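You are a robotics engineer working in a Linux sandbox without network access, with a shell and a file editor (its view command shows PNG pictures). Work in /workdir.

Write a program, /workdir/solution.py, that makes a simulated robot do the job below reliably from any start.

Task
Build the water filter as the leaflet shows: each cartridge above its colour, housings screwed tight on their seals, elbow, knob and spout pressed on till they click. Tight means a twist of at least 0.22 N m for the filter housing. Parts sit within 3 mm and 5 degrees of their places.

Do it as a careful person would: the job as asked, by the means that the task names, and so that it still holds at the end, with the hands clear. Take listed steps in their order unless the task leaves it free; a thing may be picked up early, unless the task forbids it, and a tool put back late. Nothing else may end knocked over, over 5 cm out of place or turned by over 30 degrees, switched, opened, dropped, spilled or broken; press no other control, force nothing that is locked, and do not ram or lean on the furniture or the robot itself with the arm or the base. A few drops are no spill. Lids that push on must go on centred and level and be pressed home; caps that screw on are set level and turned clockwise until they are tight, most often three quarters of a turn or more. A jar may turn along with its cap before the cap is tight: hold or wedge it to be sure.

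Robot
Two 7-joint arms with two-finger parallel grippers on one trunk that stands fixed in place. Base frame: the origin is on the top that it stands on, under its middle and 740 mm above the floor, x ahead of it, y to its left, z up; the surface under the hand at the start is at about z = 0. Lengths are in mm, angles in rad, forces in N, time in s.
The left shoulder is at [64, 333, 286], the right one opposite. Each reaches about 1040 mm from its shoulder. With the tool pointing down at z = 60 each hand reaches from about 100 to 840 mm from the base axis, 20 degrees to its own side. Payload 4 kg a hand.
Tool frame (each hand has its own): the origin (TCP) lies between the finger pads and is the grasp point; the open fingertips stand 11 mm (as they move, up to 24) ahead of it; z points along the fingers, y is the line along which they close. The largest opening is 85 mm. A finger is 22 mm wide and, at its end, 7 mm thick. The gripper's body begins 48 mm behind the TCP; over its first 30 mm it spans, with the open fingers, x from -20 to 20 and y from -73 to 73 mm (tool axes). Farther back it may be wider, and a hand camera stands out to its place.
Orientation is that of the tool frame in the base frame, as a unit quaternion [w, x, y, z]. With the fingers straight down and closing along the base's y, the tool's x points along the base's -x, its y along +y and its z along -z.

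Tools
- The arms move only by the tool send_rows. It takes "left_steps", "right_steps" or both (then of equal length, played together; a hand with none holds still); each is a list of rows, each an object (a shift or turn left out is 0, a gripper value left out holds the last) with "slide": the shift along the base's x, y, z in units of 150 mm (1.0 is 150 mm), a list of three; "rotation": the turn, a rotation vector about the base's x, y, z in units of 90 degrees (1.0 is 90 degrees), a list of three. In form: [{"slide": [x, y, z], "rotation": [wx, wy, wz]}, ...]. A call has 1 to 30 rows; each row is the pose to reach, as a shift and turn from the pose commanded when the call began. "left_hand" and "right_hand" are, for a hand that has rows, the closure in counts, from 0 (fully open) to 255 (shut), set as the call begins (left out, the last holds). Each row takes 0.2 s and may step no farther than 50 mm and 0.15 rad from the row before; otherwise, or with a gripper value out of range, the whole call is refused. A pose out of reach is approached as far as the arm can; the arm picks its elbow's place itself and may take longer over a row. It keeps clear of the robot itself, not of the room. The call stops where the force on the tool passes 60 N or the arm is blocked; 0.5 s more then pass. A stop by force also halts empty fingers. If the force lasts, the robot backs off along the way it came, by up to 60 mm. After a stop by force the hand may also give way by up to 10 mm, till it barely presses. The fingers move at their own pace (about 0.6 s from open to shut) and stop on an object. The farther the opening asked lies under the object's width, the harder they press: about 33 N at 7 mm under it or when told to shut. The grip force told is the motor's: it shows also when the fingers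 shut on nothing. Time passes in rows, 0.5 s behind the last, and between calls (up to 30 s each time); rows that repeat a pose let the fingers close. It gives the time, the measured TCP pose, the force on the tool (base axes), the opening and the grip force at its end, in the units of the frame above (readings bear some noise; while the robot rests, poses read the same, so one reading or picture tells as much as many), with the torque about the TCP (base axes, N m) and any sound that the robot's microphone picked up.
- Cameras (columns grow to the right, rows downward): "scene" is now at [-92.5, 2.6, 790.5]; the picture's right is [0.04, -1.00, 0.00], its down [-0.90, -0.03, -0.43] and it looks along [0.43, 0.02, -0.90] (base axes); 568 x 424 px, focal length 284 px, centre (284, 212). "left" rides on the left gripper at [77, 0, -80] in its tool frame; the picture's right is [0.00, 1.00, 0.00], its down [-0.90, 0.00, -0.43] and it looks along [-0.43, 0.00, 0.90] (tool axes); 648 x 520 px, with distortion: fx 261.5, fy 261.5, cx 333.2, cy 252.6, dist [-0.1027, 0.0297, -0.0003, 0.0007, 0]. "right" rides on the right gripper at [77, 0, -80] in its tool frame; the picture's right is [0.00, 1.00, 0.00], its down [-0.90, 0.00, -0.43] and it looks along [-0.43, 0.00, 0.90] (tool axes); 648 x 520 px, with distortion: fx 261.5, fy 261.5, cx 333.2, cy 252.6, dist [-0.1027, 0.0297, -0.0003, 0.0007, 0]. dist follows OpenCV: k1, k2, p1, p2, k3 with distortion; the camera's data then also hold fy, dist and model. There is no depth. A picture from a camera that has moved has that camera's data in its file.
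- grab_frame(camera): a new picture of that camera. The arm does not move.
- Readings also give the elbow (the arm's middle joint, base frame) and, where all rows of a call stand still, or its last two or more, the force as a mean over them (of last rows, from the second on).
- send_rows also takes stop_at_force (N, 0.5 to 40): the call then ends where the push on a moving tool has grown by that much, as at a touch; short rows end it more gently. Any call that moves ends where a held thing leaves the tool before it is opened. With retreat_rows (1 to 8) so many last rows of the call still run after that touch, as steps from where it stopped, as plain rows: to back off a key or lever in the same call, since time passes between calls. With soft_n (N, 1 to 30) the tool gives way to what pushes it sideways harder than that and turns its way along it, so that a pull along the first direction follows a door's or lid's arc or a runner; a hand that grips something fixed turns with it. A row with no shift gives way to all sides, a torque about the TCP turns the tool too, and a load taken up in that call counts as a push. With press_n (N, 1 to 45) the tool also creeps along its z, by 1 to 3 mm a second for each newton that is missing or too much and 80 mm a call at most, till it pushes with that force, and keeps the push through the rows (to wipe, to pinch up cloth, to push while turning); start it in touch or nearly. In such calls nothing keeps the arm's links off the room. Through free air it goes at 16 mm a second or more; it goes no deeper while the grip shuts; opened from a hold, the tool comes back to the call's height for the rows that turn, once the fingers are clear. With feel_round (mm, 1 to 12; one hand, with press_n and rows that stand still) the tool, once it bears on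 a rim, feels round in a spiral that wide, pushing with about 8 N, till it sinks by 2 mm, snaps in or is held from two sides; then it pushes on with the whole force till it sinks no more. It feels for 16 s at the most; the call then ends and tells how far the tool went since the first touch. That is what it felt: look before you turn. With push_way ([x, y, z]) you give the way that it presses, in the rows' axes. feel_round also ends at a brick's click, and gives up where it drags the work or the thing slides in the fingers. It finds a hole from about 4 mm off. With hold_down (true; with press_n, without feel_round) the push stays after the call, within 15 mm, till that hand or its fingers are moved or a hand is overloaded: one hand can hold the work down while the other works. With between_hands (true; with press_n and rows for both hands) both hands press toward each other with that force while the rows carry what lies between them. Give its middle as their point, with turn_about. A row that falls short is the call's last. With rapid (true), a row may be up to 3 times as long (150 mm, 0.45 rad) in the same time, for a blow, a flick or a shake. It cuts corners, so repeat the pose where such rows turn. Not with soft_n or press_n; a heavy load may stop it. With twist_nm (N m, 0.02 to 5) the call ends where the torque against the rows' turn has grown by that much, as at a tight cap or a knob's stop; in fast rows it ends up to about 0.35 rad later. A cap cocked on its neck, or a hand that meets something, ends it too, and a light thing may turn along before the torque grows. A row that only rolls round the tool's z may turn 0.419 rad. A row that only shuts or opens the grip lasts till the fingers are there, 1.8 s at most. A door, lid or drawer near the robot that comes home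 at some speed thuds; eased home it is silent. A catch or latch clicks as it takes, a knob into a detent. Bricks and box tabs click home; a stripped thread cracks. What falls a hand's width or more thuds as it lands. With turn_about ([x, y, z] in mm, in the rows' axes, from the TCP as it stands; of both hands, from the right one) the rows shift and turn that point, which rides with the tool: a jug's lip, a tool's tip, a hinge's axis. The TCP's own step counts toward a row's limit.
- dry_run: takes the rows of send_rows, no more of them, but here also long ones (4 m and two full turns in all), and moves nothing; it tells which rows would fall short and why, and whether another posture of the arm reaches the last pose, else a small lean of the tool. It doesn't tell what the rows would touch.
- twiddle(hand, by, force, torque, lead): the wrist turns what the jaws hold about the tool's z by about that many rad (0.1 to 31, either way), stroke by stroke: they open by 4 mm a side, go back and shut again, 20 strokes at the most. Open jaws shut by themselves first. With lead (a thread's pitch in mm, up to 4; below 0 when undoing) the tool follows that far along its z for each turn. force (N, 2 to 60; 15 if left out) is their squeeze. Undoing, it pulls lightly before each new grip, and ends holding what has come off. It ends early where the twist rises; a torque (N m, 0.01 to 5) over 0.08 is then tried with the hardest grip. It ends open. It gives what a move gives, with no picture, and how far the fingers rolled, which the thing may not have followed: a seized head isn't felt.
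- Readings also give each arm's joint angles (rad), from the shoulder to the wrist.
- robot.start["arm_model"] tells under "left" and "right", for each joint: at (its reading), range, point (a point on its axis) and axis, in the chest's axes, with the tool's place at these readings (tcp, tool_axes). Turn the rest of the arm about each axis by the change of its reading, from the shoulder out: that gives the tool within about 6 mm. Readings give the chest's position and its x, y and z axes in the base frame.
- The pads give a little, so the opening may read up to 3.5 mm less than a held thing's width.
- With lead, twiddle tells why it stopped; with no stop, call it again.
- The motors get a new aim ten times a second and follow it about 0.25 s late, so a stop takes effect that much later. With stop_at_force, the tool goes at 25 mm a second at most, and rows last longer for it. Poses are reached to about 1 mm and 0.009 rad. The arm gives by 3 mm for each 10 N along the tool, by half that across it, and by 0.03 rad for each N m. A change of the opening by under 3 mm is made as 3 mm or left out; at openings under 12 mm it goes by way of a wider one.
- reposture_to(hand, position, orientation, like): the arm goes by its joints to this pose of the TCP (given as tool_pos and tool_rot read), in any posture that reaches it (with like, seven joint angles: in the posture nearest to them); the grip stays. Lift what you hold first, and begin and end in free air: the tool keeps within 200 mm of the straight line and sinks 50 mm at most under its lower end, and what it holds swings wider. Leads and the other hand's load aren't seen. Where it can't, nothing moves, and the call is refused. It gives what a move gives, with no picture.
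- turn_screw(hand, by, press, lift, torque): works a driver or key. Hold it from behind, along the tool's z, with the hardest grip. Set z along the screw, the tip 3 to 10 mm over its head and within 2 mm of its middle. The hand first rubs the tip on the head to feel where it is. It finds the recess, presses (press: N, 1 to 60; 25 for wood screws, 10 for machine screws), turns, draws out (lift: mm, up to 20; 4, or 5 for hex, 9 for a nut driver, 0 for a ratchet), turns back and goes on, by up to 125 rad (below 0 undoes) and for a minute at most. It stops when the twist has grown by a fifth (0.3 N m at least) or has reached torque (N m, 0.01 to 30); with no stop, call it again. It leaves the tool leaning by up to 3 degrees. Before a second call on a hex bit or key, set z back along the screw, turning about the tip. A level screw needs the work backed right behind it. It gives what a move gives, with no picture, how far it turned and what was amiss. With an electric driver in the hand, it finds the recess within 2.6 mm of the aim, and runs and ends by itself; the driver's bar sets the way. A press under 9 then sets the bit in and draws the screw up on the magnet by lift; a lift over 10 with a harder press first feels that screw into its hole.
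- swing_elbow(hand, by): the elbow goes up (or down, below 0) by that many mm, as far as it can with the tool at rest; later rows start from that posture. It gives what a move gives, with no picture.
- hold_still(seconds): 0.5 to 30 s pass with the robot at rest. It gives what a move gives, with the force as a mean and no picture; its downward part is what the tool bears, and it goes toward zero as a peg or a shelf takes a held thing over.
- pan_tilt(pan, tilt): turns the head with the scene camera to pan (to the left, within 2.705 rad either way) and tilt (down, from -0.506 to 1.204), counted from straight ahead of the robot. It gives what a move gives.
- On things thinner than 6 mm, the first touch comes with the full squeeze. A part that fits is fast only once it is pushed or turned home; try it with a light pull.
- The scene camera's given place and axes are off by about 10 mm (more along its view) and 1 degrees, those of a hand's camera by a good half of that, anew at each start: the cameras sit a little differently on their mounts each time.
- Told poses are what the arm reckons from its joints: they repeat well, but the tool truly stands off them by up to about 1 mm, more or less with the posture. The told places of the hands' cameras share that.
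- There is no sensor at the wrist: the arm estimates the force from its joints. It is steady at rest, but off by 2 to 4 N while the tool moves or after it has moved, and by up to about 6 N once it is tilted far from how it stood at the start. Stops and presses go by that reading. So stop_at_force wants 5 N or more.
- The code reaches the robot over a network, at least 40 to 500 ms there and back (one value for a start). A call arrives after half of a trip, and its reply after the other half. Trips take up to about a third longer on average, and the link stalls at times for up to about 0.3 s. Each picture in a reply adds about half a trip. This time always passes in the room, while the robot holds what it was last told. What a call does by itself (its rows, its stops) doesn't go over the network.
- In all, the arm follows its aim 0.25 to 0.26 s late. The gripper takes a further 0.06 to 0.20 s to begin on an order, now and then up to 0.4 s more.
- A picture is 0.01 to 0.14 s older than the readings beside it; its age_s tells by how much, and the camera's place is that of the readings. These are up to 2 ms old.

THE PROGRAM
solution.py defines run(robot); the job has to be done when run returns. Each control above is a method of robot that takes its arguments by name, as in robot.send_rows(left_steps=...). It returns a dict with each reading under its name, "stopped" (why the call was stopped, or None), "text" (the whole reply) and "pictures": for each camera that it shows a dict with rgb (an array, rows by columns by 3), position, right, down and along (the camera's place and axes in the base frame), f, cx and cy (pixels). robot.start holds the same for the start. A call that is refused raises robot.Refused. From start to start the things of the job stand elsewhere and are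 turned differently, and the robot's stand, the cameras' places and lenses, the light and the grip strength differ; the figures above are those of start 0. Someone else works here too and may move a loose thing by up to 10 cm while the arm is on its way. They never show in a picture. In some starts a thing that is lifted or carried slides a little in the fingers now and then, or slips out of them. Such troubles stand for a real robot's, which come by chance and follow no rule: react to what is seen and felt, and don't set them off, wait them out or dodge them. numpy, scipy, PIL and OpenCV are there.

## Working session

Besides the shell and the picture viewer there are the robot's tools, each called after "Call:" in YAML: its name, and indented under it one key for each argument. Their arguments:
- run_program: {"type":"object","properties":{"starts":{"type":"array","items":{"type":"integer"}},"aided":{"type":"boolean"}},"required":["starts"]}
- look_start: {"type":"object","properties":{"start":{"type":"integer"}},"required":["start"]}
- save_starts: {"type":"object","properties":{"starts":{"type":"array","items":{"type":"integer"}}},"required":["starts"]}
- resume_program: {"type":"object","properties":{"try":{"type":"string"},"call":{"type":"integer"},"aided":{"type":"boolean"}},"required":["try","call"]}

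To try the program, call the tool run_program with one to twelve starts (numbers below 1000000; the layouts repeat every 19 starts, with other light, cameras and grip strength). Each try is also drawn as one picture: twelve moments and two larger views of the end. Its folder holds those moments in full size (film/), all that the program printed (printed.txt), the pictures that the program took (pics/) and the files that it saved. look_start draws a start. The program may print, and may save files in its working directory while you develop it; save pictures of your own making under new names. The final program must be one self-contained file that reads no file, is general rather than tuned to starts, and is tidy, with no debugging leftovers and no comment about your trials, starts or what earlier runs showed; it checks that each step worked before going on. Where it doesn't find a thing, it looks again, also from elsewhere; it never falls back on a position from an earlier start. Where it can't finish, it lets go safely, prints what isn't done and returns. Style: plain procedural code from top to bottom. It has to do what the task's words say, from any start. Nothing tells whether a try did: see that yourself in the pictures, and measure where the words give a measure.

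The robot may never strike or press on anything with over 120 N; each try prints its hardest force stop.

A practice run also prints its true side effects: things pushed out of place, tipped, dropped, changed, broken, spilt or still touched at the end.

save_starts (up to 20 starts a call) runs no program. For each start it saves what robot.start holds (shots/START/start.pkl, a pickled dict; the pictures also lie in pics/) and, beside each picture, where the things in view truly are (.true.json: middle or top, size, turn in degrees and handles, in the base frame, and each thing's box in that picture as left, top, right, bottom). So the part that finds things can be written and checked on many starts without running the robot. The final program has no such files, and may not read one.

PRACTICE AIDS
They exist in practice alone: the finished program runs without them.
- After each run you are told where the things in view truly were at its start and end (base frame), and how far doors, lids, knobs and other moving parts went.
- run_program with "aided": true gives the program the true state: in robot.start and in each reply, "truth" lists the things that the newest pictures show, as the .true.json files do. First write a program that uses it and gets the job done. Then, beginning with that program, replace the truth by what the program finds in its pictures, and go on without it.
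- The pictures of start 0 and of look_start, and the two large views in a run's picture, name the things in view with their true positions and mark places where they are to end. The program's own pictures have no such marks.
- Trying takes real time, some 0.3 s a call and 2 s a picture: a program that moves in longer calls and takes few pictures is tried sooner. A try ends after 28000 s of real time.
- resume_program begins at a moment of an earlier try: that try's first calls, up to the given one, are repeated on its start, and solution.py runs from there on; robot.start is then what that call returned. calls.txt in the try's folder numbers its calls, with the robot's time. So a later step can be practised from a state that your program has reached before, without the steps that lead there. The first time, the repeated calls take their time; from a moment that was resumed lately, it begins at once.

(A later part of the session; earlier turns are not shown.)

```bash
cd /workdir; for d in runs/067_start*; do echo "== $d"; grep -E "VAR|flat |SETBACK|move |taken |left the" $d/dbg.txt | cut -c1-170; done
```

```text
== runs/067_start112
  97 p097  169.5 taken 1.65 False housing 0.00 at 413.1,600.9,26.3 tilt 91.7 yaw 136.7 | err 0.1,-0.1,0.3 true tilt 92 yaw 47.0
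  97 p097  169.5 taken 1.61 False housing 0.00 at 110.9,476.6,26.3 tilt 91.7 yaw 161.7 | err -0.1,0.6,0.3 true tilt 92 yaw 72.0
  97 p097  169.5 taken 1.57 False housing 0.00 at 433.1,474.0,26.3 tilt 91.7 yaw 30.0 | err 0.1,-0.0,0.3 true tilt 92 yaw -60.0
  97 p097  169.5 taken 1.78 False orange cartridge 0.00 at 431.4,25.8,40.0 tilt 0.0 yaw 3.0 | err -0.6,-0.2,0.0 true tilt 0 yaw 34.0
  97 p097  169.5 taken 1.28 False black cartridge 0.00 at 464.9,92.2,40.0 tilt 0.0 yaw 1.4 | err -0.1,-0.8,0.0 true tilt 0 yaw -129.0
  97 p097  169.5 taken 1.31 True white cartridge 0.00 at 457.2,155.5,43.0 tilt 0.3 yaw -63.3 | err -0.8,-0.5,3.0 true tilt 0 yaw -88.0
  97 p097  169.5 taken 1.81 False knob 0.00 at 389.5,-45.1,11.5 tilt 0.0 yaw 1.8 | err -0.5,-0.1,-0.5 true tilt 0 yaw 7.0
  97 p097  169.5 taken 1.58 False elbow 0.00 at 475.7,275.2,9.1 tilt 90.2 yaw 86.6 | err -0.3,0.2,1.1 true tilt 90 yaw 86.0
  97 p097  169.5 taken 1.82 False seal 0.00 at 254.5,375.9,18.5 tilt 0.0 yaw 0.2 | err -0.5,-0.1,-0.5 true tilt 0 yaw -96.0
  97 p097  169.5 taken 1.80 False seal 0.00 at 244.9,291.4,18.5 tilt 0.0 yaw 2.3 | err -0.1,0.4,-0.5 true tilt 0 yaw -96.0
  97 p097  169.5 taken 1.77 False seal 0.00 at 235.3,206.8,18.5 tilt 0.0 yaw -0.1 | err -0.7,-0.2,-0.5 true tilt 0 yaw -96.0
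  97 p097  169.5 taken 1.23 False spout 0.00 at 227.9,118.9,8.3 tilt 95.8 yaw 98.3 | err -2.1,-0.1,-3.7 true tilt 96 yaw -48.0
 110 p110  220.7 move seal left (1, 0, 180, 0) open 18.0 last True cost 6.2
 131 p129  253.5 VAR lean 20 near 53.0 tilt 7.4
 138 p138  266.8 flat 0.89 seal 0.89 at 365.0,345.2,36.4 tilt 0.0 yaw 29.8 | err -1.0,0.2,-0.6 true tilt 0 yaw -69.0
 139 p139  266.8 move seal left (1, 0, 180, 0) open 18.0 last True cost 5.7
 158 p156  302.2 VAR lean 20 near 53.3 tilt 7.9
 165 p165  315.1 flat 0.86 seal 0.86 at 364.7,260.3,36.5 tilt 0.0 yaw 29.8 | err -0.3,0.3,-0.5 true tilt 0 yaw -68.0
 166 p166  315.1 move seal left (1, 0, 180, 0) open 18.0 last True cost 5.7
 188 p186  355.2 VAR lean 20 near 53.1 tilt 7.6
 195 p195  368.2 flat 0.91 seal 0.91 at 365.2,175.2,36.5 tilt 0.0 yaw 29.8 | err -0.8,0.2,-0.5 true tilt 0 yaw -70.0
== runs/067_start117
 108 p108  188.2 taken 1.70 False housing 0.00 at 237.0,627.1,26.3 tilt 91.7 yaw -168.8 | err -1.0,0.1,0.3 true tilt 92 yaw 101.0
 108 p108  188.2 taken 1.67 False housing 0.00 at 446.3,634.9,26.3 tilt 91.7 yaw 18.3 | err -0.7,-0.1,0.3 true tilt 92 yaw -72.0
 108 p108  188.2 taken 1.61 False housing 0.00 at 68.8,551.9,26.3 tilt 91.7 yaw -25.3 | err -1.2,-0.1,0.3 true tilt 92 yaw -115.0
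 108 p108  188.2 taken 1.73 False orange cartridge 0.00 at 405.2,101.6,40.0 tilt 0.0 yaw -0.4 | err 0.2,-0.4,0.0 true tilt 0 yaw -176.0
 108 p108  188.2 taken 1.45 False black cartridge 0.00 at 179.7,289.6,40.0 tilt 0.0 yaw 0.1 | err -0.3,-0.4,0.0 true tilt 0 yaw 166.0
 108 p108  188.2 taken 1.41 False white cartridge 0.00 at 451.3,277.2,40.0 tilt 0.0 yaw 6.6 | err 0.3,0.2,0.0 true tilt 0 yaw -165.0
 108 p108  188.2 taken 1.75 False knob 0.00 at 136.1,440.1,11.5 tilt 0.0 yaw 0.5 | err -0.9,0.1,-0.5 true tilt 0 yaw -13.0
 108 p108  188.2 taken 1.54 False elbow 0.00 at 448.7,347.1,9.0 tilt 90.2 yaw 104.3 | err -0.3,0.1,1.0 true tilt 90 yaw 104.0
 108 p108  188.2 taken 1.91 False seal 0.00 at 264.6,221.1,18.5 tilt 0.0 yaw -1.1 | err -0.4,0.1,-0.5 true tilt 0 yaw -90.0
 108 p108  188.2 taken 1.88 False seal 0.00 at 264.0,306.2,18.5 tilt 0.0 yaw -1.4 | err 0.0,0.2,-0.5 true tilt 0 yaw -90.0
 108 p108  188.2 taken 1.80 False seal 0.00 at 263.4,391.4,18.5 tilt 0.0 yaw 4.8 | err -0.6,0.4,-0.5 true tilt 0 yaw -90.0
 108 p108  188.2 taken 1.39 False spout 0.00 at 224.2,78.0,8.6 tilt 94.6 yaw 124.9 | err 0.2,-1.0,-0.4 true tilt 94 yaw 47.0
 132 p132  260.8 move seal left (1, 0, 180, 0) open 18.0 last True cost 6.4
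 156 p154  300.0 VAR lean 20 near 53.4 tilt 7.9
 163 p163  313.4 flat 0.93 seal 0.93 at 365.3,445.9,36.5 tilt 0.0 yaw 0.1 | err 0.3,0.9,-0.5 true tilt 0 yaw -97.0
 164 p164  313.4 move seal left (1, 0, 180, 0) open 18.0 last True cost 5.8
 187 p185  356.6 VAR lean 20 near 53.2 tilt 7.7
 194 p194  370.3 flat 0.93 seal 0.93 at 365.7,361.1,36.5 tilt 0.0 yaw 0.0 | err -0.3,1.1,-0.5 true tilt 0 yaw -90.0
 195 p195  370.3 move seal right (0, 0, 0, 0) open 18.0 last True cost 5.9
 224 p222  426.9 VAR lean 0 near 53.5 tilt 8.1
 231 p231  439.9 flat 0.98 seal 0.98 at 366.0,275.7,36.5 tilt 0.0 yaw 0.0 | err 1.0,-0.3,-0.5 true tilt 0 yaw -90.0
== runs/067_start123
 153 p153  234.9 taken 1.74 False housing 0.00 at 347.4,315.2,26.3 tilt 91.7 yaw -90.5 | err -0.6,-0.8,0.3 true tilt 92 yaw 180.0
 153 p153  234.9 taken 1.69 False housing 0.00 at 139.7,196.7,26.3 tilt 91.7 yaw 144.7 | err -0.3,-0.3,0.3 true tilt 92 yaw 55.0
 153 p153  234.9 taken 1.68 False housing 0.00 at 190.7,365.0,26.3 tilt 91.7 yaw 122.3 | err -0.3,-0.0,0.3 true tilt 92 yaw 33.0
 153 p153  234.9 taken 1.69 False orange cartridge 0.00 at 452.0,204.2,40.0 tilt 0.0 yaw 0.6 | err -0.0,-0.8,0.0 true tilt 0 yaw 147.0
 153 p153  234.9 taken 1.37 False black cartridge 0.00 at 145.6,-0.8,40.0 tilt 0.0 yaw -8.3 | err -0.4,0.2,0.0 true tilt 0 yaw 163.0
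 153 p153  234.9 taken 1.55 False white cartridge 0.00 at 41.3,-187.0,40.0 tilt 0.0 yaw -4.4 | err -0.7,1.0,0.0 true tilt 0 yaw 129.0
 153 p153  234.9 taken 1.84 False knob 0.00 at 427.4,-153.4,11.5 tilt 0.0 yaw -0.9 | err -0.6,-0.4,-0.5 true tilt 0 yaw 20.0
 153 p153  234.9 taken 1.68 False elbow 0.00 at 264.8,433.5,8.8 tilt 90.7 yaw 150.0 | err -0.2,0.5,0.8 true tilt 90 yaw 150.0
 153 p153  234.9 taken 1.85 False seal 0.00 at 255.7,164.3,18.5 tilt 0.0 yaw 1.0 | err -0.3,0.3,-0.5 true tilt 0 yaw -91.0
 153 p153  234.9 taken 1.82 False seal 0.00 at 253.8,79.5,18.5 tilt 0.0 yaw -0.2 | err -0.2,0.5,-0.5 true tilt 0 yaw -91.0
 153 p153  234.9 taken 1.75 False seal 0.00 at 251.8,-5.5,18.5 tilt 0.0 yaw -2.0 | err -1.2,0.5,-0.5 true tilt 0 yaw -91.0
 153 p153  234.9 taken 1.46 False spout 0.00 at 111.4,-146.8,9.0 tilt 93.2 yaw 127.3 | err -0.6,0.2,-0.0 true tilt 94 yaw 48.0
 168 p168  289.0 move seal left (0, 0, 0, 0) open 18.0 last True cost 5.3
 192 p190  321.6 VAR lean 0 near 54.4 tilt 9.3
 199 p199  333.7 flat 0.42 seal 0.99 at 363.8,145.5,43.3 tilt 10.8 yaw 73.8 | err -0.2,0.5,-1.7 true tilt 13 yaw -56.0
 207 p207  348.0 flat 0.97 seal 1.00 at 362.7,145.3,37.2 tilt 4.0 yaw 165.5 | err -0.3,-0.7,0.2 true tilt 0 yaw -56.0
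 208 p208  348.0 move seal left (0, 0, 0, 0) open 18.0 last True cost 4.9
 229 p227  378.9 VAR lean 0 near 53.6 tilt 8.2
 236 p236  391.0 flat 0.42 seal 0.99 at 364.3,60.4,44.2 tilt 12.4 yaw 118.6 | err 0.3,0.4,-0.8 true tilt 14 yaw -56.0
 244 p244  406.1 flat 1.00 seal 1.00 at 363.2,60.3,36.4 tilt 0.0 yaw 30.3 | err 0.2,-0.7,-0.6 true tilt 0 yaw -55.0
 245 p245  406.1 move seal left (0, 0, 180, 0) open 18.0 last True cost 5.4
 257 p256  427.0   send_rows left {} p [274.8, 153.1, 78.1] F [0.3, -1.1, -1.4] w 0.0  stopped in row 6 (left hand): the held thing left the tool; the commanded pose is n
 257 p256  427.0 SETBACK the seal slipped out of the fingers
 282 p282  457.1 taken 1.87 False seal 0.00 at 257.0,159.9,18.5 tilt 0.0 yaw -0.7 | err -1.0,-0.1,-0.5 true tilt 0 yaw -91.0
 282 p282  457.1 move seal right (0, 0, 180, 0) open 18.0 last True cost 5.5
 312 p310  509.5 VAR lean 0 near 53.7 tilt 8.4
 319 p319  521.4 flat 0.52 seal 1.00 at 365.8,-23.7,43.0 tilt 14.0 yaw -27.4 | err 0.8,0.3,-2.0 true tilt 16 yaw -125.0
 326 p326  536.0 flat 0.94 seal 0.94 at 364.9,-24.6,36.5 tilt 0.0 yaw -29.6 | err 0.9,0.4,-0.5 true tilt 0 yaw -123.0
== runs/067_start126
 102 p102  176.1 taken 1.73 False housing 0.00 at 139.5,493.2,26.3 tilt 91.7 yaw 109.5 | err -0.5,-0.8,0.3 true tilt 92 yaw 20.0
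 102 p102  176.1 taken 1.65 False housing 0.00 at 337.0,493.8,26.3 tilt 91.7 yaw 95.5 | err -0.0,-0.2,0.3 true tilt 92 yaw 5.0
 102 p102  176.1 taken 1.52 False housing 0.00 at 458.7,434.6,26.3 tilt 91.7 yaw 67.2 | err -0.3,-0.4,0.3 true tilt 92 yaw -23.0
 102 p102  176.1 taken 1.65 False orange cartridge 0.00 at 467.9,353.2,40.0 tilt 0.0 yaw 2.3 | err -0.1,-0.8,0.0 true tilt 0 yaw -8.0
 102 p102  176.1 taken 1.44 False black cartridge 0.00 at 57.1,139.4,40.0 tilt 0.0 yaw -3.6 | err -0.9,-0.6,0.0 true tilt 0 yaw 47.0
 102 p102  176.1 taken 1.54 False white cartridge 0.00 at 230.8,-18.1,40.0 tilt 0.0 yaw 0.5 | err -0.2,-1.1,0.0 true tilt 0 yaw -178.0
 102 p102  176.1 taken 1.88 False knob 0.00 at 145.3,276.9,11.5 tilt 0.0 yaw -0.2 | err -0.7,-1.1,-0.5 true tilt 0 yaw -61.0
 102 p102  176.1 taken 1.62 False elbow 0.00 at 472.6,513.1,8.8 tilt 90.5 yaw 40.4 | err -0.4,-0.9,0.8 true tilt 90 yaw 41.0
 102 p102  176.1 taken 1.90 False seal 0.00 at 237.9,171.8,18.5 tilt 0.0 yaw 0.4 | err -0.1,-0.2,-0.5 true tilt 0 yaw -97.0
 102 p102  176.1 taken 1.89 False seal 0.00 at 248.1,256.1,18.5 tilt 0.0 yaw -0.7 | err -0.9,-0.9,-0.5 true tilt 0 yaw -97.0
 102 p102  176.1 taken 1.86 False seal 0.00 at 258.4,340.5,18.5 tilt 0.0 yaw -1.5 | err -0.6,-0.5,-0.5 true tilt 0 yaw -97.0
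 102 p102  176.1 taken 1.40 False spout 0.00 at 447.4,42.0,9.0 tilt 93.6 yaw 100.5 | err -0.6,-1.0,0.0 true tilt 94 yaw 21.0
 114 p114  227.3 move seal left (1, 0, 180, 0) open 18.0 last True cost 6.2
 135 p133  261.9 VAR lean 20 near 54.5 tilt 9.5
 142 p142  274.7 flat 0.63 seal 0.97 at 367.1,345.8,46.0 tilt 23.0 yaw -178.4 | err -0.9,0.8,-1.0 true tilt 23 yaw -99.0
 151 p151  294.4 flat 0.32 seal 0.92 at 369.5,345.0,47.4 tilt 23.8 yaw -178.0 | err 0.5,1.0,0.4 true tilt 25 yaw -100.0
 158 p158  310.4 flat 0.31 seal 0.92 at 369.3,344.9,46.9 tilt 23.6 yaw -178.0 | err 0.3,0.9,-0.1 true tilt 24 yaw -100.0
 158 p158  310.4 SETBACK the seal does not lie flat round its neck
 183 p183  353.8 taken 1.66 True seal 0.00 at 368.9,343.9,46.6 tilt 24.8 yaw 17.6 | err -0.1,-0.1,-0.4 true tilt 24 yaw -100.0
 183 p183  353.8 move seal left (1, 0, 180, 0) open 18.0 last True cost 5.1
 208 p206  423.0 VAR lean 20 near 53.7 tilt 8.4
 215 p215  436.9 flat 0.51 seal 0.85 at 364.4,346.6,44.0 tilt 13.4 yaw 104.4 | err -0.6,0.6,-1.0 true tilt 13 yaw -147.0
 224 p224  456.7 flat 1.00 seal 1.00 at 363.5,346.1,36.5 tilt 0.0 yaw -29.9 | err -0.5,0.1,-0.5 true tilt 0 yaw -147.0
 225 p225  456.7 move seal left (1, 0, 0, 0) open 18.0 last True cost 5.8
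 247 p245  498.8 VAR lean 20 near 53.4 tilt 7.9
 254 p254  512.4 flat 0.56 seal 0.93 at 364.5,260.4,42.5 tilt 12.9 yaw -16.2 | err -0.5,-0.6,-0.5 true tilt 13 yaw -65.0
 262 p262  530.5 flat 1.00 seal 1.00 at 365.3,260.6,36.5 tilt 0.0 yaw 30.1 | err 0.3,-0.4,-0.5 true tilt 0 yaw -65.0
 263 p263  530.5 move seal left (1, 0, 0, 0) open 18.0 last True cost 5.6
 282 p280  566.6 VAR lean 20 near 53.6 tilt 8.3
 289 p289  579.9 flat 1.00 seal 1.00 at 365.6,175.5,36.5 tilt 0.0 yaw 29.9 | err 0.6,-0.5,-0.5 true tilt 0 yaw -73.0
== runs/067_start130
 108 p108  175.4 taken 1.70 False housing 0.00 at 304.8,666.6,26.3 tilt 91.7 yaw -164.2 | err -0.2,1.6,0.3 true tilt 92 yaw 106.0
 108 p108  175.4 taken 1.69 False housing 0.00 at 102.6,539.1,26.3 tilt 91.7 yaw 172.6 | err -0.4,1.1,0.3 true tilt 92 yaw 83.0
 108 p108  175.4 taken 1.68 False housing 0.00 at 187.7,702.3,26.3 tilt 91.7 yaw 175.0 | err 0.7,1.3,0.3 true tilt 92 yaw 85.0
 108 p108  175.4 taken 1.71 False orange cartridge 0.00 at 131.7,-38.6,40.0 tilt 0.0 yaw 0.9 | err -0.3,-0.6,0.0 true tilt 0 yaw -131.0
 108 p108  175.4 taken 1.26 False black cartridge 0.00 at 300.7,128.4,40.0 tilt 0.0 yaw -1.4 | err -0.3,-0.6,0.0 true tilt 0 yaw 108.0
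 108 p108  175.4 taken 1.60 False white cartridge 0.00 at 162.3,333.7,40.0 tilt 0.0 yaw -2.9 | err 0.3,-0.3,0.0 true tilt 0 yaw -50.0
 108 p108  175.4 taken 1.77 False knob 0.00 at 441.6,62.0,11.5 tilt 0.0 yaw 0.7 | err -0.4,0.0,-0.5 true tilt 0 yaw -48.0
 108 p108  175.4 taken 1.60 False elbow 0.00 at 461.1,424.1,8.6 tilt 90.3 yaw 179.0 | err 0.1,0.1,0.6 true tilt 90 yaw 178.0
 108 p108  175.4 taken 1.90 False seal 0.00 at 263.9,255.5,18.5 tilt 0.0 yaw 3.2 | err -0.1,0.5,-0.5 true tilt 0 yaw -86.0
 108 p108  175.4 taken 1.89 False seal 0.00 at 251.5,425.5,18.5 tilt 0.0 yaw -0.0 | err 0.5,0.5,-0.5 true tilt 0 yaw -86.0
 108 p108  175.4 taken 1.86 False seal 0.00 at 257.7,340.4,18.5 tilt 0.0 yaw -1.3 | err -0.3,0.4,-0.5 true tilt 0 yaw -86.0
 108 p108  175.4 taken 1.18 False spout 0.00 at 367.2,29.7,8.8 tilt 95.3 yaw 45.0 | err 0.2,1.7,-0.2 true tilt 94 yaw -35.0
 129 p129  237.9 move seal left (1, 0, 180, 0) open 18.0 last True cost 6.5
 153 p151  275.1 VAR lean 20 near 54.4 tilt 9.3
 160 p160  287.5 flat 1.00 seal 1.00 at 365.2,445.5,36.5 tilt 0.0 yaw 0.1 | err -0.8,0.5,-0.5 true tilt 0 yaw -89.0
 161 p161  287.5 move seal left (1, 0, 180, 0) open 18.0 last True cost 5.7
 180 p178  318.7 VAR lean 20 near 52.6 tilt 6.9
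 187 p187  330.4 flat 0.57 seal 0.94 at 366.2,358.0,45.8 tilt 21.4 yaw 72.9 | err 1.2,-0.0,-1.2 true tilt 23 yaw -152.0
 196 p196  348.7 flat 0.49 seal 0.98 at 365.2,357.2,46.8 tilt 21.5 yaw 74.8 | err 0.2,0.2,-0.2 true tilt 23 yaw -154.0
 203 p203  364.7 flat 0.51 seal 0.75 at 365.1,359.2,44.7 tilt 16.8 yaw -61.2 | err 1.1,4.2,-3.3 true tilt 25 yaw -153.0
 203 p203  364.7 SETBACK the seal does not lie flat round its neck
 247 p247  442.1 taken 1.76 True seal 0.00 at 363.3,355.1,48.0 tilt 23.4 yaw -161.0 | err -0.7,0.1,0.0 true tilt 25 yaw -153.0
 247 p247  442.1 move seal left (1, 0, 180, 0) open 18.0 last True cost 4.5
 269 p267  502.8 VAR lean 20 near 53.2 tilt 7.7
 276 p276  515.9 flat 0.92 seal 0.92 at 364.0,361.6,36.5 tilt 0.0 yaw -150.0 | err -1.0,0.6,-0.5 true tilt 0 yaw -135.0
 277 p277  515.9 move seal left (1, 0, 180, 0) open 18.0 last True cost 5.4
 298 p296  550.0 VAR lean 20 near 53.6 tilt 8.2
 305 p305  562.7 flat 0.90 seal 0.90 at 365.1,276.1,36.5 tilt 0.0 yaw 29.9 | err 0.1,1.1,-0.5 true tilt 0 yaw -63.0
== runs/067_start132
 132 p132  185.5 taken 1.53 False housing 0.00 at 415.9,-31.6,26.3 tilt 91.7 yaw 94.6 | err 0.9,-0.6,0.3 true tilt 92 yaw 5.0
 132 p132  185.5 taken 1.48 False housing 0.00 at 412.7,126.0,26.3 tilt 91.7 yaw -71.2 | err 0.7,-0.0,0.3 true tilt 92 yaw -161.0
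 132 p132  185.5 taken 1.48 False housing 0.00 at 322.8,355.2,26.3 tilt 91.7 yaw -177.8 | err 1.8,0.2,0.3 true tilt 92 yaw 92.0
 132 p132  185.5 taken 1.71 False orange cartridge 0.00 at 405.9,-166.9,40.0 tilt 0.0 yaw -1.7 | err -0.1,-0.9,0.0 true tilt 0 yaw -88.0
 132 p132  185.5 taken 1.24 False black cartridge 0.00 at 200.7,-160.5,40.0 tilt 0.0 yaw 2.9 | err 0.7,-0.5,0.0 true tilt 0 yaw 154.0
 132 p132  185.5 taken 1.39 False white cartridge 0.00 at 98.9,-147.5,40.0 tilt 0.0 yaw 1.4 | err -0.1,-0.5,0.0 true tilt 0 yaw 115.0
 132 p132  185.5 taken 1.72 False knob 0.00 at 396.0,-281.2,11.5 tilt 0.0 yaw 2.0 | err 1.0,-0.2,-0.5 true tilt 0 yaw -112.0
 132 p132  185.5 taken 1.62 False elbow 0.00 at 111.1,165.1,8.8 tilt 90.4 yaw -87.9 | err 1.1,0.1,0.8 true tilt 90 yaw -88.0
 132 p132  185.5 taken 1.80 False seal 0.00 at 201.4,-7.9,18.5 tilt 0.0 yaw 1.6 | err 0.4,0.1,-0.5 true tilt 0 yaw -90.0
 132 p132  185.5 taken 1.79 False seal 0.00 at 203.1,162.0,18.5 tilt 0.0 yaw 0.0 | err 1.1,0.0,-0.5 true tilt 0 yaw -90.0
< truncated lines 145-158 >
...0.00 at 239.4,303.7,26.3 tilt 91.7 yaw -175.9 | err 0.4,0.7,0.3 true tilt 92 yaw 94.0
 131 p131  251.7 taken 1.68 False housing 0.00 at 345.2,261.4,26.3 tilt 91.7 yaw -169.8 | err 0.2,0.4,0.3 true tilt 92 yaw 100.0
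 131 p131  251.7 taken 1.61 False housing 0.00 at 436.8,372.0,26.3 tilt 91.7 yaw 87.8 | err -0.2,1.0,0.3 true tilt 92 yaw -2.0
 131 p131  251.7 taken 1.78 False orange cartridge 0.00 at 263.5,-243.7,40.0 tilt 0.0 yaw -7.5 | err 0.5,0.3,0.0 true tilt 0 yaw -15.0
 131 p131  251.7 taken 1.39 False black cartridge 0.00 at 96.6,16.1,40.0 tilt 0.0 yaw 1.2 | err -0.4,0.1,0.0 true tilt 0 yaw 74.0
 131 p131  251.7 taken 1.52 False white cartridge 0.00 at 411.4,-310.3,40.0 tilt 0.0 yaw 21.2 | err 0.4,-0.3,0.0 true tilt 0 yaw 155.0
 131 p131  251.7 taken 1.82 False knob 0.00 at 473.0,-188.4,11.5 tilt 0.0 yaw 1.1 | err -0.0,-0.4,-0.5 true tilt 0 yaw 31.0
 131 p131  251.7 taken 1.64 False elbow 0.00 at 168.8,-47.1,8.6 tilt 90.0 yaw 158.2 | err -0.2,0.9,0.6 true tilt 90 yaw 158.0
 131 p131  251.7 taken 1.91 False seal 0.00 at 254.2,-5.9,18.5 tilt 0.0 yaw -0.6 | err 0.2,0.1,-0.5 true tilt 0 yaw -89.0
 131 p131  251.7 taken 1.88 False seal 0.00 at 253.1,79.1,18.5 tilt 0.0 yaw 0.7 | err 0.1,0.1,-0.5 true tilt 0 yaw -89.0
 131 p131  251.7 taken 1.87 False seal 0.00 at 255.2,-90.9,18.5 tilt 0.0 yaw 2.2 | err 0.2,0.1,-0.5 true tilt 0 yaw -89.0
 131 p131  251.7 taken 1.15 False spout 0.00 at 452.2,-252.1,8.8 tilt 94.4 yaw 2.4 | err 0.2,0.9,-0.2 true tilt 94 yaw -77.0
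 146 p146  307.5 move seal left (0, 0, 0, 0) open 18.0 last True cost 5.2
 162 p160  337.9   reposture_to left {} p [336.6, 89.6, 109.1] F [-0.8, -1.7, -0.9] w 0.0  stopped (left hand): the held thing left the tool; the commanded pose is now th
 162 p160  337.9 SETBACK the seal slipped out of the fingers
 185 p185  377.2 taken 1.81 True seal 0.00 at 346.5,67.1,45.2 tilt 20.2 yaw -77.6 | err 0.5,0.1,-0.8 true tilt 20 yaw -65.0
 185 p185  377.2 move seal left (0, 0, 180, 0) open 18.0 last True cost 5.3
 210 p208  448.8 VAR lean 0 near 53.7 tilt 8.4
 217 p217  463.2 flat 0.49 seal 1.00 at 365.3,95.0,42.4 tilt 11.1 yaw -28.6 | err 0.3,0.0,-2.6 true tilt 14 yaw -16.0
 224 p224  479.6 flat 0.97 seal 0.97 at 364.5,95.8,36.5 tilt 0.0 yaw -29.8 | err 0.5,-0.2,-0.5 true tilt 0 yaw -18.0
 225 p225  479.6 move seal left (0, 0, 180, 0) open 18.0 last True cost 4.8
 246 p244  521.2 VAR lean 0 near 54.1 tilt 8.9
 253 p253  535.8 flat 0.96 seal 0.96 at 364.3,9.6,36.4 tilt 0.0 yaw 0.1 | err 0.3,-0.4,-0.6 true tilt 0 yaw -90.0
 254 p254  535.8 move seal left (0, 0, 180, 0) open 18.0 last True cost 5.0
 275 p273  576.8 VAR lean 0 near 53.6 tilt 8.2
 282 p282  590.7 flat 0.99 seal 0.99 at 364.9,-75.2,36.5 tilt 0.0 yaw 0.1 | err 0.9,-0.2,-0.5 true tilt 0 yaw -90.0
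== runs/067_start134
 139 p139  220.9 taken 1.73 False housing 0.00 at 305.6,249.6,26.3 tilt 91.7 yaw 43.0 | err -0.4,-0.4,0.3 true tilt 92 yaw -47.0
 139 p139  220.9 taken 1.72 False housing 0.00 at 75.6,223.0,26.3 tilt 91.7 yaw -82.5 | err -0.4,0.0,0.3 true tilt 92 yaw -172.0
 139 p139  220.9 taken 1.66 False housing 0.00 at 290.9,362.1,26.3 tilt 91.7 yaw -63.9 | err -1.1,0.1,0.3 true tilt 92 yaw -154.0
 139 p139  220.9 taken 1.66 False orange cartridge 0.00 at 353.6,-57.9,40.0 tilt 0.0 yaw -4.6 | err 0.6,-0.9,0.0 true tilt 0 yaw -163.0
 139 p139  220.9 taken 1.35 False black cartridge 0.00 at 337.5,-266.6,40.0 tilt 0.0 yaw 4.1 | err 0.5,-0.6,0.0 true tilt 0 yaw -51.0
 139 p139  220.9 taken 1.34 False white cartridge 0.00 at -16.3,-194.1,40.0 tilt 0.0 yaw -0.5 | err 0.7,-0.1,-0.0 true tilt 0 yaw -36.0
 139 p139  220.9 taken 1.66 False knob 0.00 at 51.8,-237.9,11.5 tilt 0.0 yaw 0.8 | err 0.8,0.1,-0.5 true tilt 0 yaw -154.0
 139 p139  220.9 taken 1.68 False elbow 0.00 at 213.4,365.6,8.9 tilt 90.4 yaw 141.1 | err -0.6,0.6,0.9 true tilt 90 yaw 141.0
 139 p139  220.9 taken 1.84 False seal 0.00 at 158.2,-79.9,18.5 tilt 0.0 yaw 0.8 | err 0.2,0.1,-0.5 true tilt 0 yaw -94.0
 139 p139  220.9 taken 1.84 False seal 0.00 at 163.5,4.7,18.5 tilt 0.0 yaw 0.7 | err 0.5,-0.3,-0.5 true tilt 0 yaw -94.0
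 139 p139  220.9 taken 1.81 False seal 0.00 at 152.9,-165.1,18.5 tilt 0.0 yaw -0.3 | err 0.9,-0.1,-0.5 true tilt 0 yaw -94.0
 139 p139  220.9 taken 1.26 False spout 0.00 at 351.6,49.4,8.5 tilt 94.7 yaw -11.6 | err -1.4,-0.6,-0.5 true tilt 94 yaw -89.0
 154 p154  272.4 move seal left (0, 0, 0, 0) open 18.0 last True cost 5.2
 177 p175  305.0 VAR lean 0 near 54.5 tilt 9.4
 184 p184  317.1 flat 0.99 seal 0.99 at 264.2,95.5,36.4 tilt 0.0 yaw 30.0 | err 0.2,0.5,-0.6 true tilt 0 yaw -67.0
 185 p185  317.1 move seal left (0, 0, 0, 0) open 18.0 last True cost 5.0
 207 p205  350.6 VAR lean 0 near 53.5 tilt 8.1
 214 p214  362.7 flat 0.54 seal 0.97 at 266.2,11.2,42.3 tilt 13.7 yaw 73.0 | err 1.2,1.2,-1.7 true tilt 16 yaw -67.0
 221 p221  377.2 flat 1.00 seal 1.00 at 264.6,10.5,36.4 tilt 0.0 yaw 30.1 | err 0.6,0.5,-0.6 true tilt 0 yaw -65.0
 222 p222  377.2 move seal left (0, 0, 0, 0) open 18.0 last True cost 5.1
 244 p242  410.3 VAR lean 0 near 53.3 tilt 7.9
 251 p251  422.0 flat 0.54 seal 1.00 at 265.6,-74.0,42.0 tilt 12.0 yaw 28.9 | err 0.6,1.0,-3.0 true tilt 16 yaw -64.0
 258 p258  436.6 flat 0.99 seal 0.99 at 264.2,-73.9,36.4 tilt 0.0 yaw 30.0 | err 0.2,0.1,-0.6 true tilt 0 yaw -65.0
== runs/067_start137
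 144 p144  248.6 taken 1.74 False housing 0.00 at 414.4,300.3,26.3 tilt 91.7 yaw -2.9 | err 1.4,0.3,0.3 true tilt 92 yaw -93.0
 144 p144  248.6 taken 1.59 False housing 0.00 at 90.8,200.1,26.3 tilt 91.7 yaw 21.5 | err 0.8,0.1,0.3 true tilt 92 yaw -68.0
 144 p144  248.6 taken 1.46 False housing 0.00 at 462.4,174.5,26.3 tilt 91.7 yaw 6.5 | err 2.4,-0.5,0.3 true tilt 92 yaw -85.0
 144 p144  248.6 taken 1.65 False orange cartridge 0.00 at 318.5,-171.8,40.0 tilt 0.0 yaw 0.1 | err 0.5,0.2,0.0 true tilt 0 yaw 124.0
 144 p144  248.6 taken 1.23 False black cartridge 0.00 at 465.6,74.9,40.0 tilt 0.0 yaw 64.6 | err 0.6,-1.1,0.0 true tilt 0 yaw -53.0
 144 p144  248.6 taken 1.44 False white cartridge 0.00 at 168.0,-256.8,40.0 tilt 0.0 yaw 3.5 | err -0.0,0.2,0.0 true tilt 0 yaw 29.0
 144 p144  248.6 taken 1.85 False knob 0.00 at 461.4,-121.8,11.5 tilt 0.0 yaw -1.5 | err 1.4,0.2,-0.5 true tilt 0 yaw -25.0
 144 p144  248.6 taken 1.65 False elbow 0.00 at 315.2,413.0,8.8 tilt 90.3 yaw 29.9 | err 2.2,-0.0,0.8 true tilt 90 yaw 31.0
 144 p144  248.6 taken 1.67 False seal 0.00 at 202.5,46.9,18.5 tilt 0.0 yaw 3.5 | err 0.5,0.9,-0.5 true tilt 0 yaw -93.0
 144 p144  248.6 taken 1.66 False seal 0.00 at 206.6,131.6,18.5 tilt 0.0 yaw 1.1 | err 0.6,0.6,-0.5 true tilt 0 yaw -93.0
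 144 p144  248.6 taken 1.64 False seal 0.00 at 198.5,-38.1,18.5 tilt 0.0 yaw 0.5 | err 0.5,0.9,-0.5 true tilt 0 yaw -93.0
 309 p309  569.1 taken 1.20 True spout 0.00 at 206.5,-133.7,10.7 tilt 87.1 yaw -164.0 | err 0.5,0.3,-1.3 true tilt 89 yaw -94.0
 321 p321  619.7 move seal left (0, 0, 0, 0) open 18.0 last True cost 5.3
 344 p342  656.0 VAR lean 0 near 54.3 tilt 9.1
 351 p351  669.1 flat 0.64 seal 1.00 at 367.0,148.0,42.8 tilt 12.1 yaw 103.1 | err 2.0,3.0,-1.2 true tilt 15 yaw -27.0
 358 p358  683.9 flat 0.99 seal 1.00 at 365.7,146.5,38.0 tilt 3.7 yaw -165.0 | err 1.7,1.5,1.0 true tilt 0 yaw -26.0
 359 p359  683.9 move seal left (1, 0, 180, 0) open 18.0 last True cost 5.7
 379 p377  718.9 VAR lean 20 near 53.1 tilt 7.6
 386 p386  732.9 flat 0.95 seal 0.95 at 366.7,62.2,36.5 tilt 0.0 yaw 60.0 | err 1.7,1.2,-0.5 true tilt 0 yaw -29.0
 387 p387  732.9 move seal left (0, 0, 0, 0) open 18.0 last True cost 5.2
 409 p407  770.4 VAR lean 0 near 54.5 tilt 9.4
 416 p416  783.2 flat 0.48 seal 0.97 at 368.0,-23.6,47.4 tilt 17.3 yaw 163.9 | err 3.0,1.4,1.4 true tilt 18 yaw -60.0
 423 p423  797.5 flat 0.99 seal 1.00 at 366.3,-24.0,38.9 tilt 2.2 yaw -150.2 | err 2.3,1.0,1.9 true tilt 0 yaw -60.0
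== runs/067_start141
 138 p138  216.1 taken 1.62 False housing 0.00 at 178.3,319.1,26.3 tilt 91.7 yaw 118.0 | err -0.7,0.1,0.3 true tilt 92 yaw 28.0
 138 p138  216.1 taken 1.36 False housing 0.00 at 315.9,406.7,26.3 tilt 91.7 yaw -125.5 | err -0.1,-0.3,0.3 true tilt 92 yaw 145.0
 138 p138  216.1 taken 1.30 False housing 0.00 at 439.7,398.0,26.3 tilt 91.7 yaw 29.6 | err -1.3,-1.0,0.3 true tilt 92 yaw -60.0
 138 p138  216.1 taken 1.60 False orange cartridge 0.00 at 453.3,-17.2,40.0 tilt 0.0 yaw -9.8 | err -0.7,-1.2,0.0 true tilt 0 yaw -169.0
 138 p138  216.1 taken 1.28 False black cartridge 0.00 at 111.6,-53.3,40.0 tilt 0.0 yaw 13.7 | err -1.4,-0.3,-0.0 true tilt 0 yaw -97.0
 138 p138  216.1 taken 1.57 False white cartridge 0.00 at 394.0,-168.6,40.0 tilt 0.0 yaw 2.2 | err -1.0,-0.6,0.0 true tilt 0 yaw -13.0
 138 p138  216.1 taken 1.84 False knob 0.00 at 365.6,-248.6,11.5 tilt 0.0 yaw 0.6 | err -0.4,-0.6,-0.5 true tilt 0 yaw 32.0
 138 p138  216.1 taken 1.51 False elbow 0.00 at 339.8,292.5,9.3 tilt 90.2 yaw -56.0 | err -1.2,-1.5,1.3 true tilt 90 yaw -56.0
 138 p138  216.1 taken 1.85 False seal 0.00 at 226.9,77.5,18.5 tilt 0.0 yaw 1.4 | err -1.1,-0.5,-0.5 true tilt 0 yaw -86.0
 138 p138  216.1 taken 1.79 False seal 0.00 at 232.3,-7.5,18.5 tilt 0.0 yaw -0.9 | err -0.7,-0.5,-0.5 true tilt 0 yaw -86.0
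 138 p138  216.1 taken 1.71 False seal 0.00 at 221.5,162.2,18.5 tilt 0.0 yaw 3.9 | err -0.5,0.2,-0.5 true tilt 0 yaw -86.0
 138 p138  216.1 taken 1.32 False spout 0.00 at 274.9,-236.1,8.9 tilt 94.2 yaw -88.8 | err -1.1,0.9,-0.1 true tilt 94 yaw -166.0
 151 p151  264.6 move seal left (0, 0, 0, 0) open 18.0 last True cost 5.4
 175 p173  298.7 VAR lean 0 near 53.8 tilt 8.5
 182 p182  310.8 flat 0.56 seal 1.00 at 365.3,145.9,42.8 tilt 10.8 yaw 118.2 | err 0.3,0.9,-2.2 true tilt 13 yaw -53.0
 190 p190  326.8 flat 0.97 seal 0.97 at 364.8,145.1,36.5 tilt 0.0 yaw 29.9 | err 0.8,0.1,-0.5 true tilt 0 yaw -53.0
 191 p191  326.8 move seal left (0, 0, 0, 0) open 18.0 last True cost 4.9
 212 p210  359.6 VAR lean 0 near 54.3 tilt 9.2
 219 p219  371.0 flat 0.32 seal 1.00 at 366.2,60.7,42.6 tilt 12.6 yaw 118.1 | err 1.2,0.7,-1.4 true tilt 15 yaw -48.0
 226 p226  385.5 flat 0.98 seal 0.98 at 364.5,59.8,36.5 tilt 0.0 yaw 29.9 | err 0.5,-0.2,-0.5 true tilt 0 yaw -47.0
 227 p227  385.5 move seal right (0, 0, 180, 0) open 18.0 last True cost 5.5
 257 p255  434.8 VAR lean 0 near 54.3 tilt 9.1
 264 p264  447.2 flat 0.46 seal 0.94 at 364.9,-24.6,44.3 tilt 15.6 yaw -27.5 | err -0.1,-0.6,-1.7 true tilt 17 yaw -125.0
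 273 p273  465.1 flat 0.97 seal 1.00 at 365.1,-25.9,37.3 tilt 3.3 yaw -74.8 | err 0.1,-0.9,0.3 true tilt 0 yaw -124.0
== runs/067_start146
 140 p140  206.9 taken 1.74 False housing 0.00 at 274.2,347.6,26.3 tilt 91.7 yaw -64.4 | err 0.2,-0.4,0.3 true tilt 92 yaw -154.0
 140 p140  206.9 taken 1.73 False housing 0.00 at 232.6,450.5,26.3 tilt 91.7 yaw 71.4 | err 0.6,-0.5,0.3 true tilt 92 yaw -19.0
 140 p140  206.9 taken 1.61 False housing 0.00 at 512.1,391.8,26.3 tilt 91.7 yaw -105.5 | err 0.1,-0.2,0.3 true tilt 92 yaw 164.0
 140 p140  206.9 taken 1.71 False orange cartridge 0.00 at 97.9,-10.7,40.0 tilt 0.0 yaw 3.4 | err -0.1,-0.7,0.0 true tilt 0 yaw -78.0
 140 p140  206.9 taken 1.35 False black cartridge 0.00 at 36.7,-102.5,40.0 tilt 0.0 yaw 2.5 | err 0.7,-0.5,0.0 true tilt 0 yaw 139.0
 140 p140  206.9 taken 1.47 False white cartridge 0.00 at 273.4,-164.0,40.0 tilt 0.0 yaw -2.7 | err 0.4,-1.0,0.0 true tilt 0 yaw 15.0
 140 p140  206.9 taken 1.86 False knob 0.00 at 132.7,-144.3,11.5 tilt 0.0 yaw -0.0 | err 0.7,-0.3,-0.5 true tilt 0 yaw 168.0
 140 p140  206.9 taken 1.70 False elbow 0.00 at 335.0,493.6,8.9 tilt 90.4 yaw 110.2 | err 1.0,-0.4,0.9 true tilt 90 yaw 110.0
 140 p140  206.9 taken 1.87 False seal 0.00 at 206.9,182.1,18.5 tilt 0.0 yaw -0.6 | err 0.9,0.1,-0.5 true tilt 0 yaw -89.0
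 140 p140  206.9 taken 1.86 False seal 0.00 at 208.2,97.0,18.5 tilt 0.0 yaw -0.2 | err 0.2,0.0,-0.5 true tilt 0 yaw -89.0
 140 p140  206.9 taken 1.81 False seal 0.00 at 209.4,11.8,18.5 tilt 0.0 yaw 1.9 | err 0.4,-0.2,-0.5 true tilt 0 yaw -89.0
 140 p140  206.9 taken 1.42 False spout 0.00 at 383.1,28.1,9.0 tilt 93.8 yaw 155.9 | err 0.1,-0.9,0.0 true tilt 94 yaw 77.0
 156 p156  257.6 move seal left (0, 0, 180, 0) open 18.0 last True cost 5.3
 183 p181  291.9 VAR lean 0 near 55.5 tilt 10.0
 190 p190  303.7 flat 0.98 seal 1.00 at 317.6,195.4,37.2 tilt 3.6 yaw 44.3 | err 0.6,-0.6,0.2 true tilt 0 yaw 2.0
 191 p191  303.7 move seal left (1, 0, 180, 0) open 18.0 last True cost 5.6
 211 p209  333.3 VAR lean 20 near 53.2 tilt 7.7
 218 p218  344.7 flat 0.96 seal 0.96 at 316.9,111.1,36.5 tilt 0.0 yaw 29.3 | err -0.1,0.1,-0.5 true tilt 0 yaw -62.0
 219 p219  344.7 move seal left (0, 0, 180, 0) open 18.0 last True cost 5.0
 240 p238  375.1 VAR lean 0 near 54.0 tilt 8.8
 247 p247  386.5 flat 0.99 seal 0.99 at 316.6,25.7,36.5 tilt 5.5 yaw 44.6 | err 0.6,0.7,-0.5 true tilt 0 yaw -89.0
== runs/067_start147
 102 p102  145.7 taken 1.64 False housing 0.00 at 324.1,600.6,26.3 tilt 91.7 yaw 19.6 | err 0.1,1.6,0.3 true tilt 92 yaw -70.0
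 102 p102  145.7 taken 1.61 False housing 0.00 at 264.1,490.8,26.3 tilt 91.7 yaw -99.0 | err -0.9,0.8,0.3 true tilt 92 yaw 171.0
 102 p102  145.7 taken 1.57 False housing 0.00 at 142.5,477.7,26.3 tilt 91.7 yaw -61.1 | err -0.5,0.7,0.3 true tilt 92 yaw -151.0
 102 p102  145.7 taken 1.64 False orange cartridge 0.00 at 455.2,40.5,40.0 tilt 0.0 yaw 8.1 | err -0.8,-1.5,0.0 true tilt 0 yaw 47.0
 102 p102  145.7 taken 1.29 True black cartridge 0.00 at 339.7,-9.7,43.0 tilt 0.7 yaw -148.6 | err -1.3,-0.7,3.0 true tilt 0 yaw 151.0
 102 p102  145.7 taken 1.35 False white cartridge 0.00 at 440.5,111.9,40.0 tilt 0.0 yaw -3.2 | err -1.5,-1.1,0.0 true tilt 0 yaw 0.0
 102 p102  145.7 taken 1.73 True knob 0.00 at 330.6,-83.4,13.9 tilt 0.9 yaw 3.1 | err -1.4,-1.4,1.9 true tilt 0 yaw -156.0
 102 p102  145.7 taken 1.51 False elbow 0.00 at 159.4,253.4,8.4 tilt 90.3 yaw 153.5 | err -1.6,0.4,0.4 true tilt 90 yaw 153.0
 102 p102  145.7 taken 1.74 False seal 0.00 at 246.2,342.3,18.5 tilt 0.0 yaw 2.8 | err -0.8,0.3,-0.5 true tilt 0 yaw -89.0
 102 p102  145.7 taken 1.71 False seal 0.00 at 247.3,257.1,18.5 tilt 0.0 yaw 3.1 | err -0.7,0.1,-0.5 true tilt 0 yaw -89.0
 102 p102  145.7 taken 1.69 False seal 0.00 at 248.3,171.2,18.5 tilt 0.0 yaw -0.9 | err -0.7,-0.8,-0.5 true tilt 0 yaw -89.0
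 102 p102  145.7 taken 1.32 False spout 0.00 at 138.9,96.7,8.8 tilt 94.7 yaw 153.9 | err -1.1,-1.3,-0.2 true tilt 94 yaw 75.0
 115 p115  193.2 move seal left (1, 0, 180, 0) open 18.0 last True cost 6.0
 136 p134  220.1 VAR lean 20 near 53.1 tilt 7.5
 143 p143  231.4 flat 0.82 seal 0.82 at 365.8,346.3,36.5 tilt 0.0 yaw 29.9 | err -0.2,1.3,-0.5 true tilt 0 yaw -65.0
 144 p144  231.4 move seal left (1, 0, 180, 0) open 18.0 last True cost 5.5
 163 p161  259.1 VAR lean 20 near 53.1 tilt 7.6
 170 p170  270.7 flat 0.84 seal 0.84 at 365.7,261.4,36.4 tilt 0.0 yaw 29.8 | err 0.7,1.4,-0.6 true tilt 0 yaw -65.0
 171 p171  270.7 move seal left (1, 0, 180, 0) open 18.0 last True cost 5.5
 190 p188  299.3 VAR lean 20 near 53.0 tilt 7.4
 197 p197  310.5 flat 0.84 seal 0.84 at 365.6,176.2,36.5 tilt 0.0 yaw 29.8 | err 0.6,0.2,-0.5 true tilt 0 yaw -63.0
```

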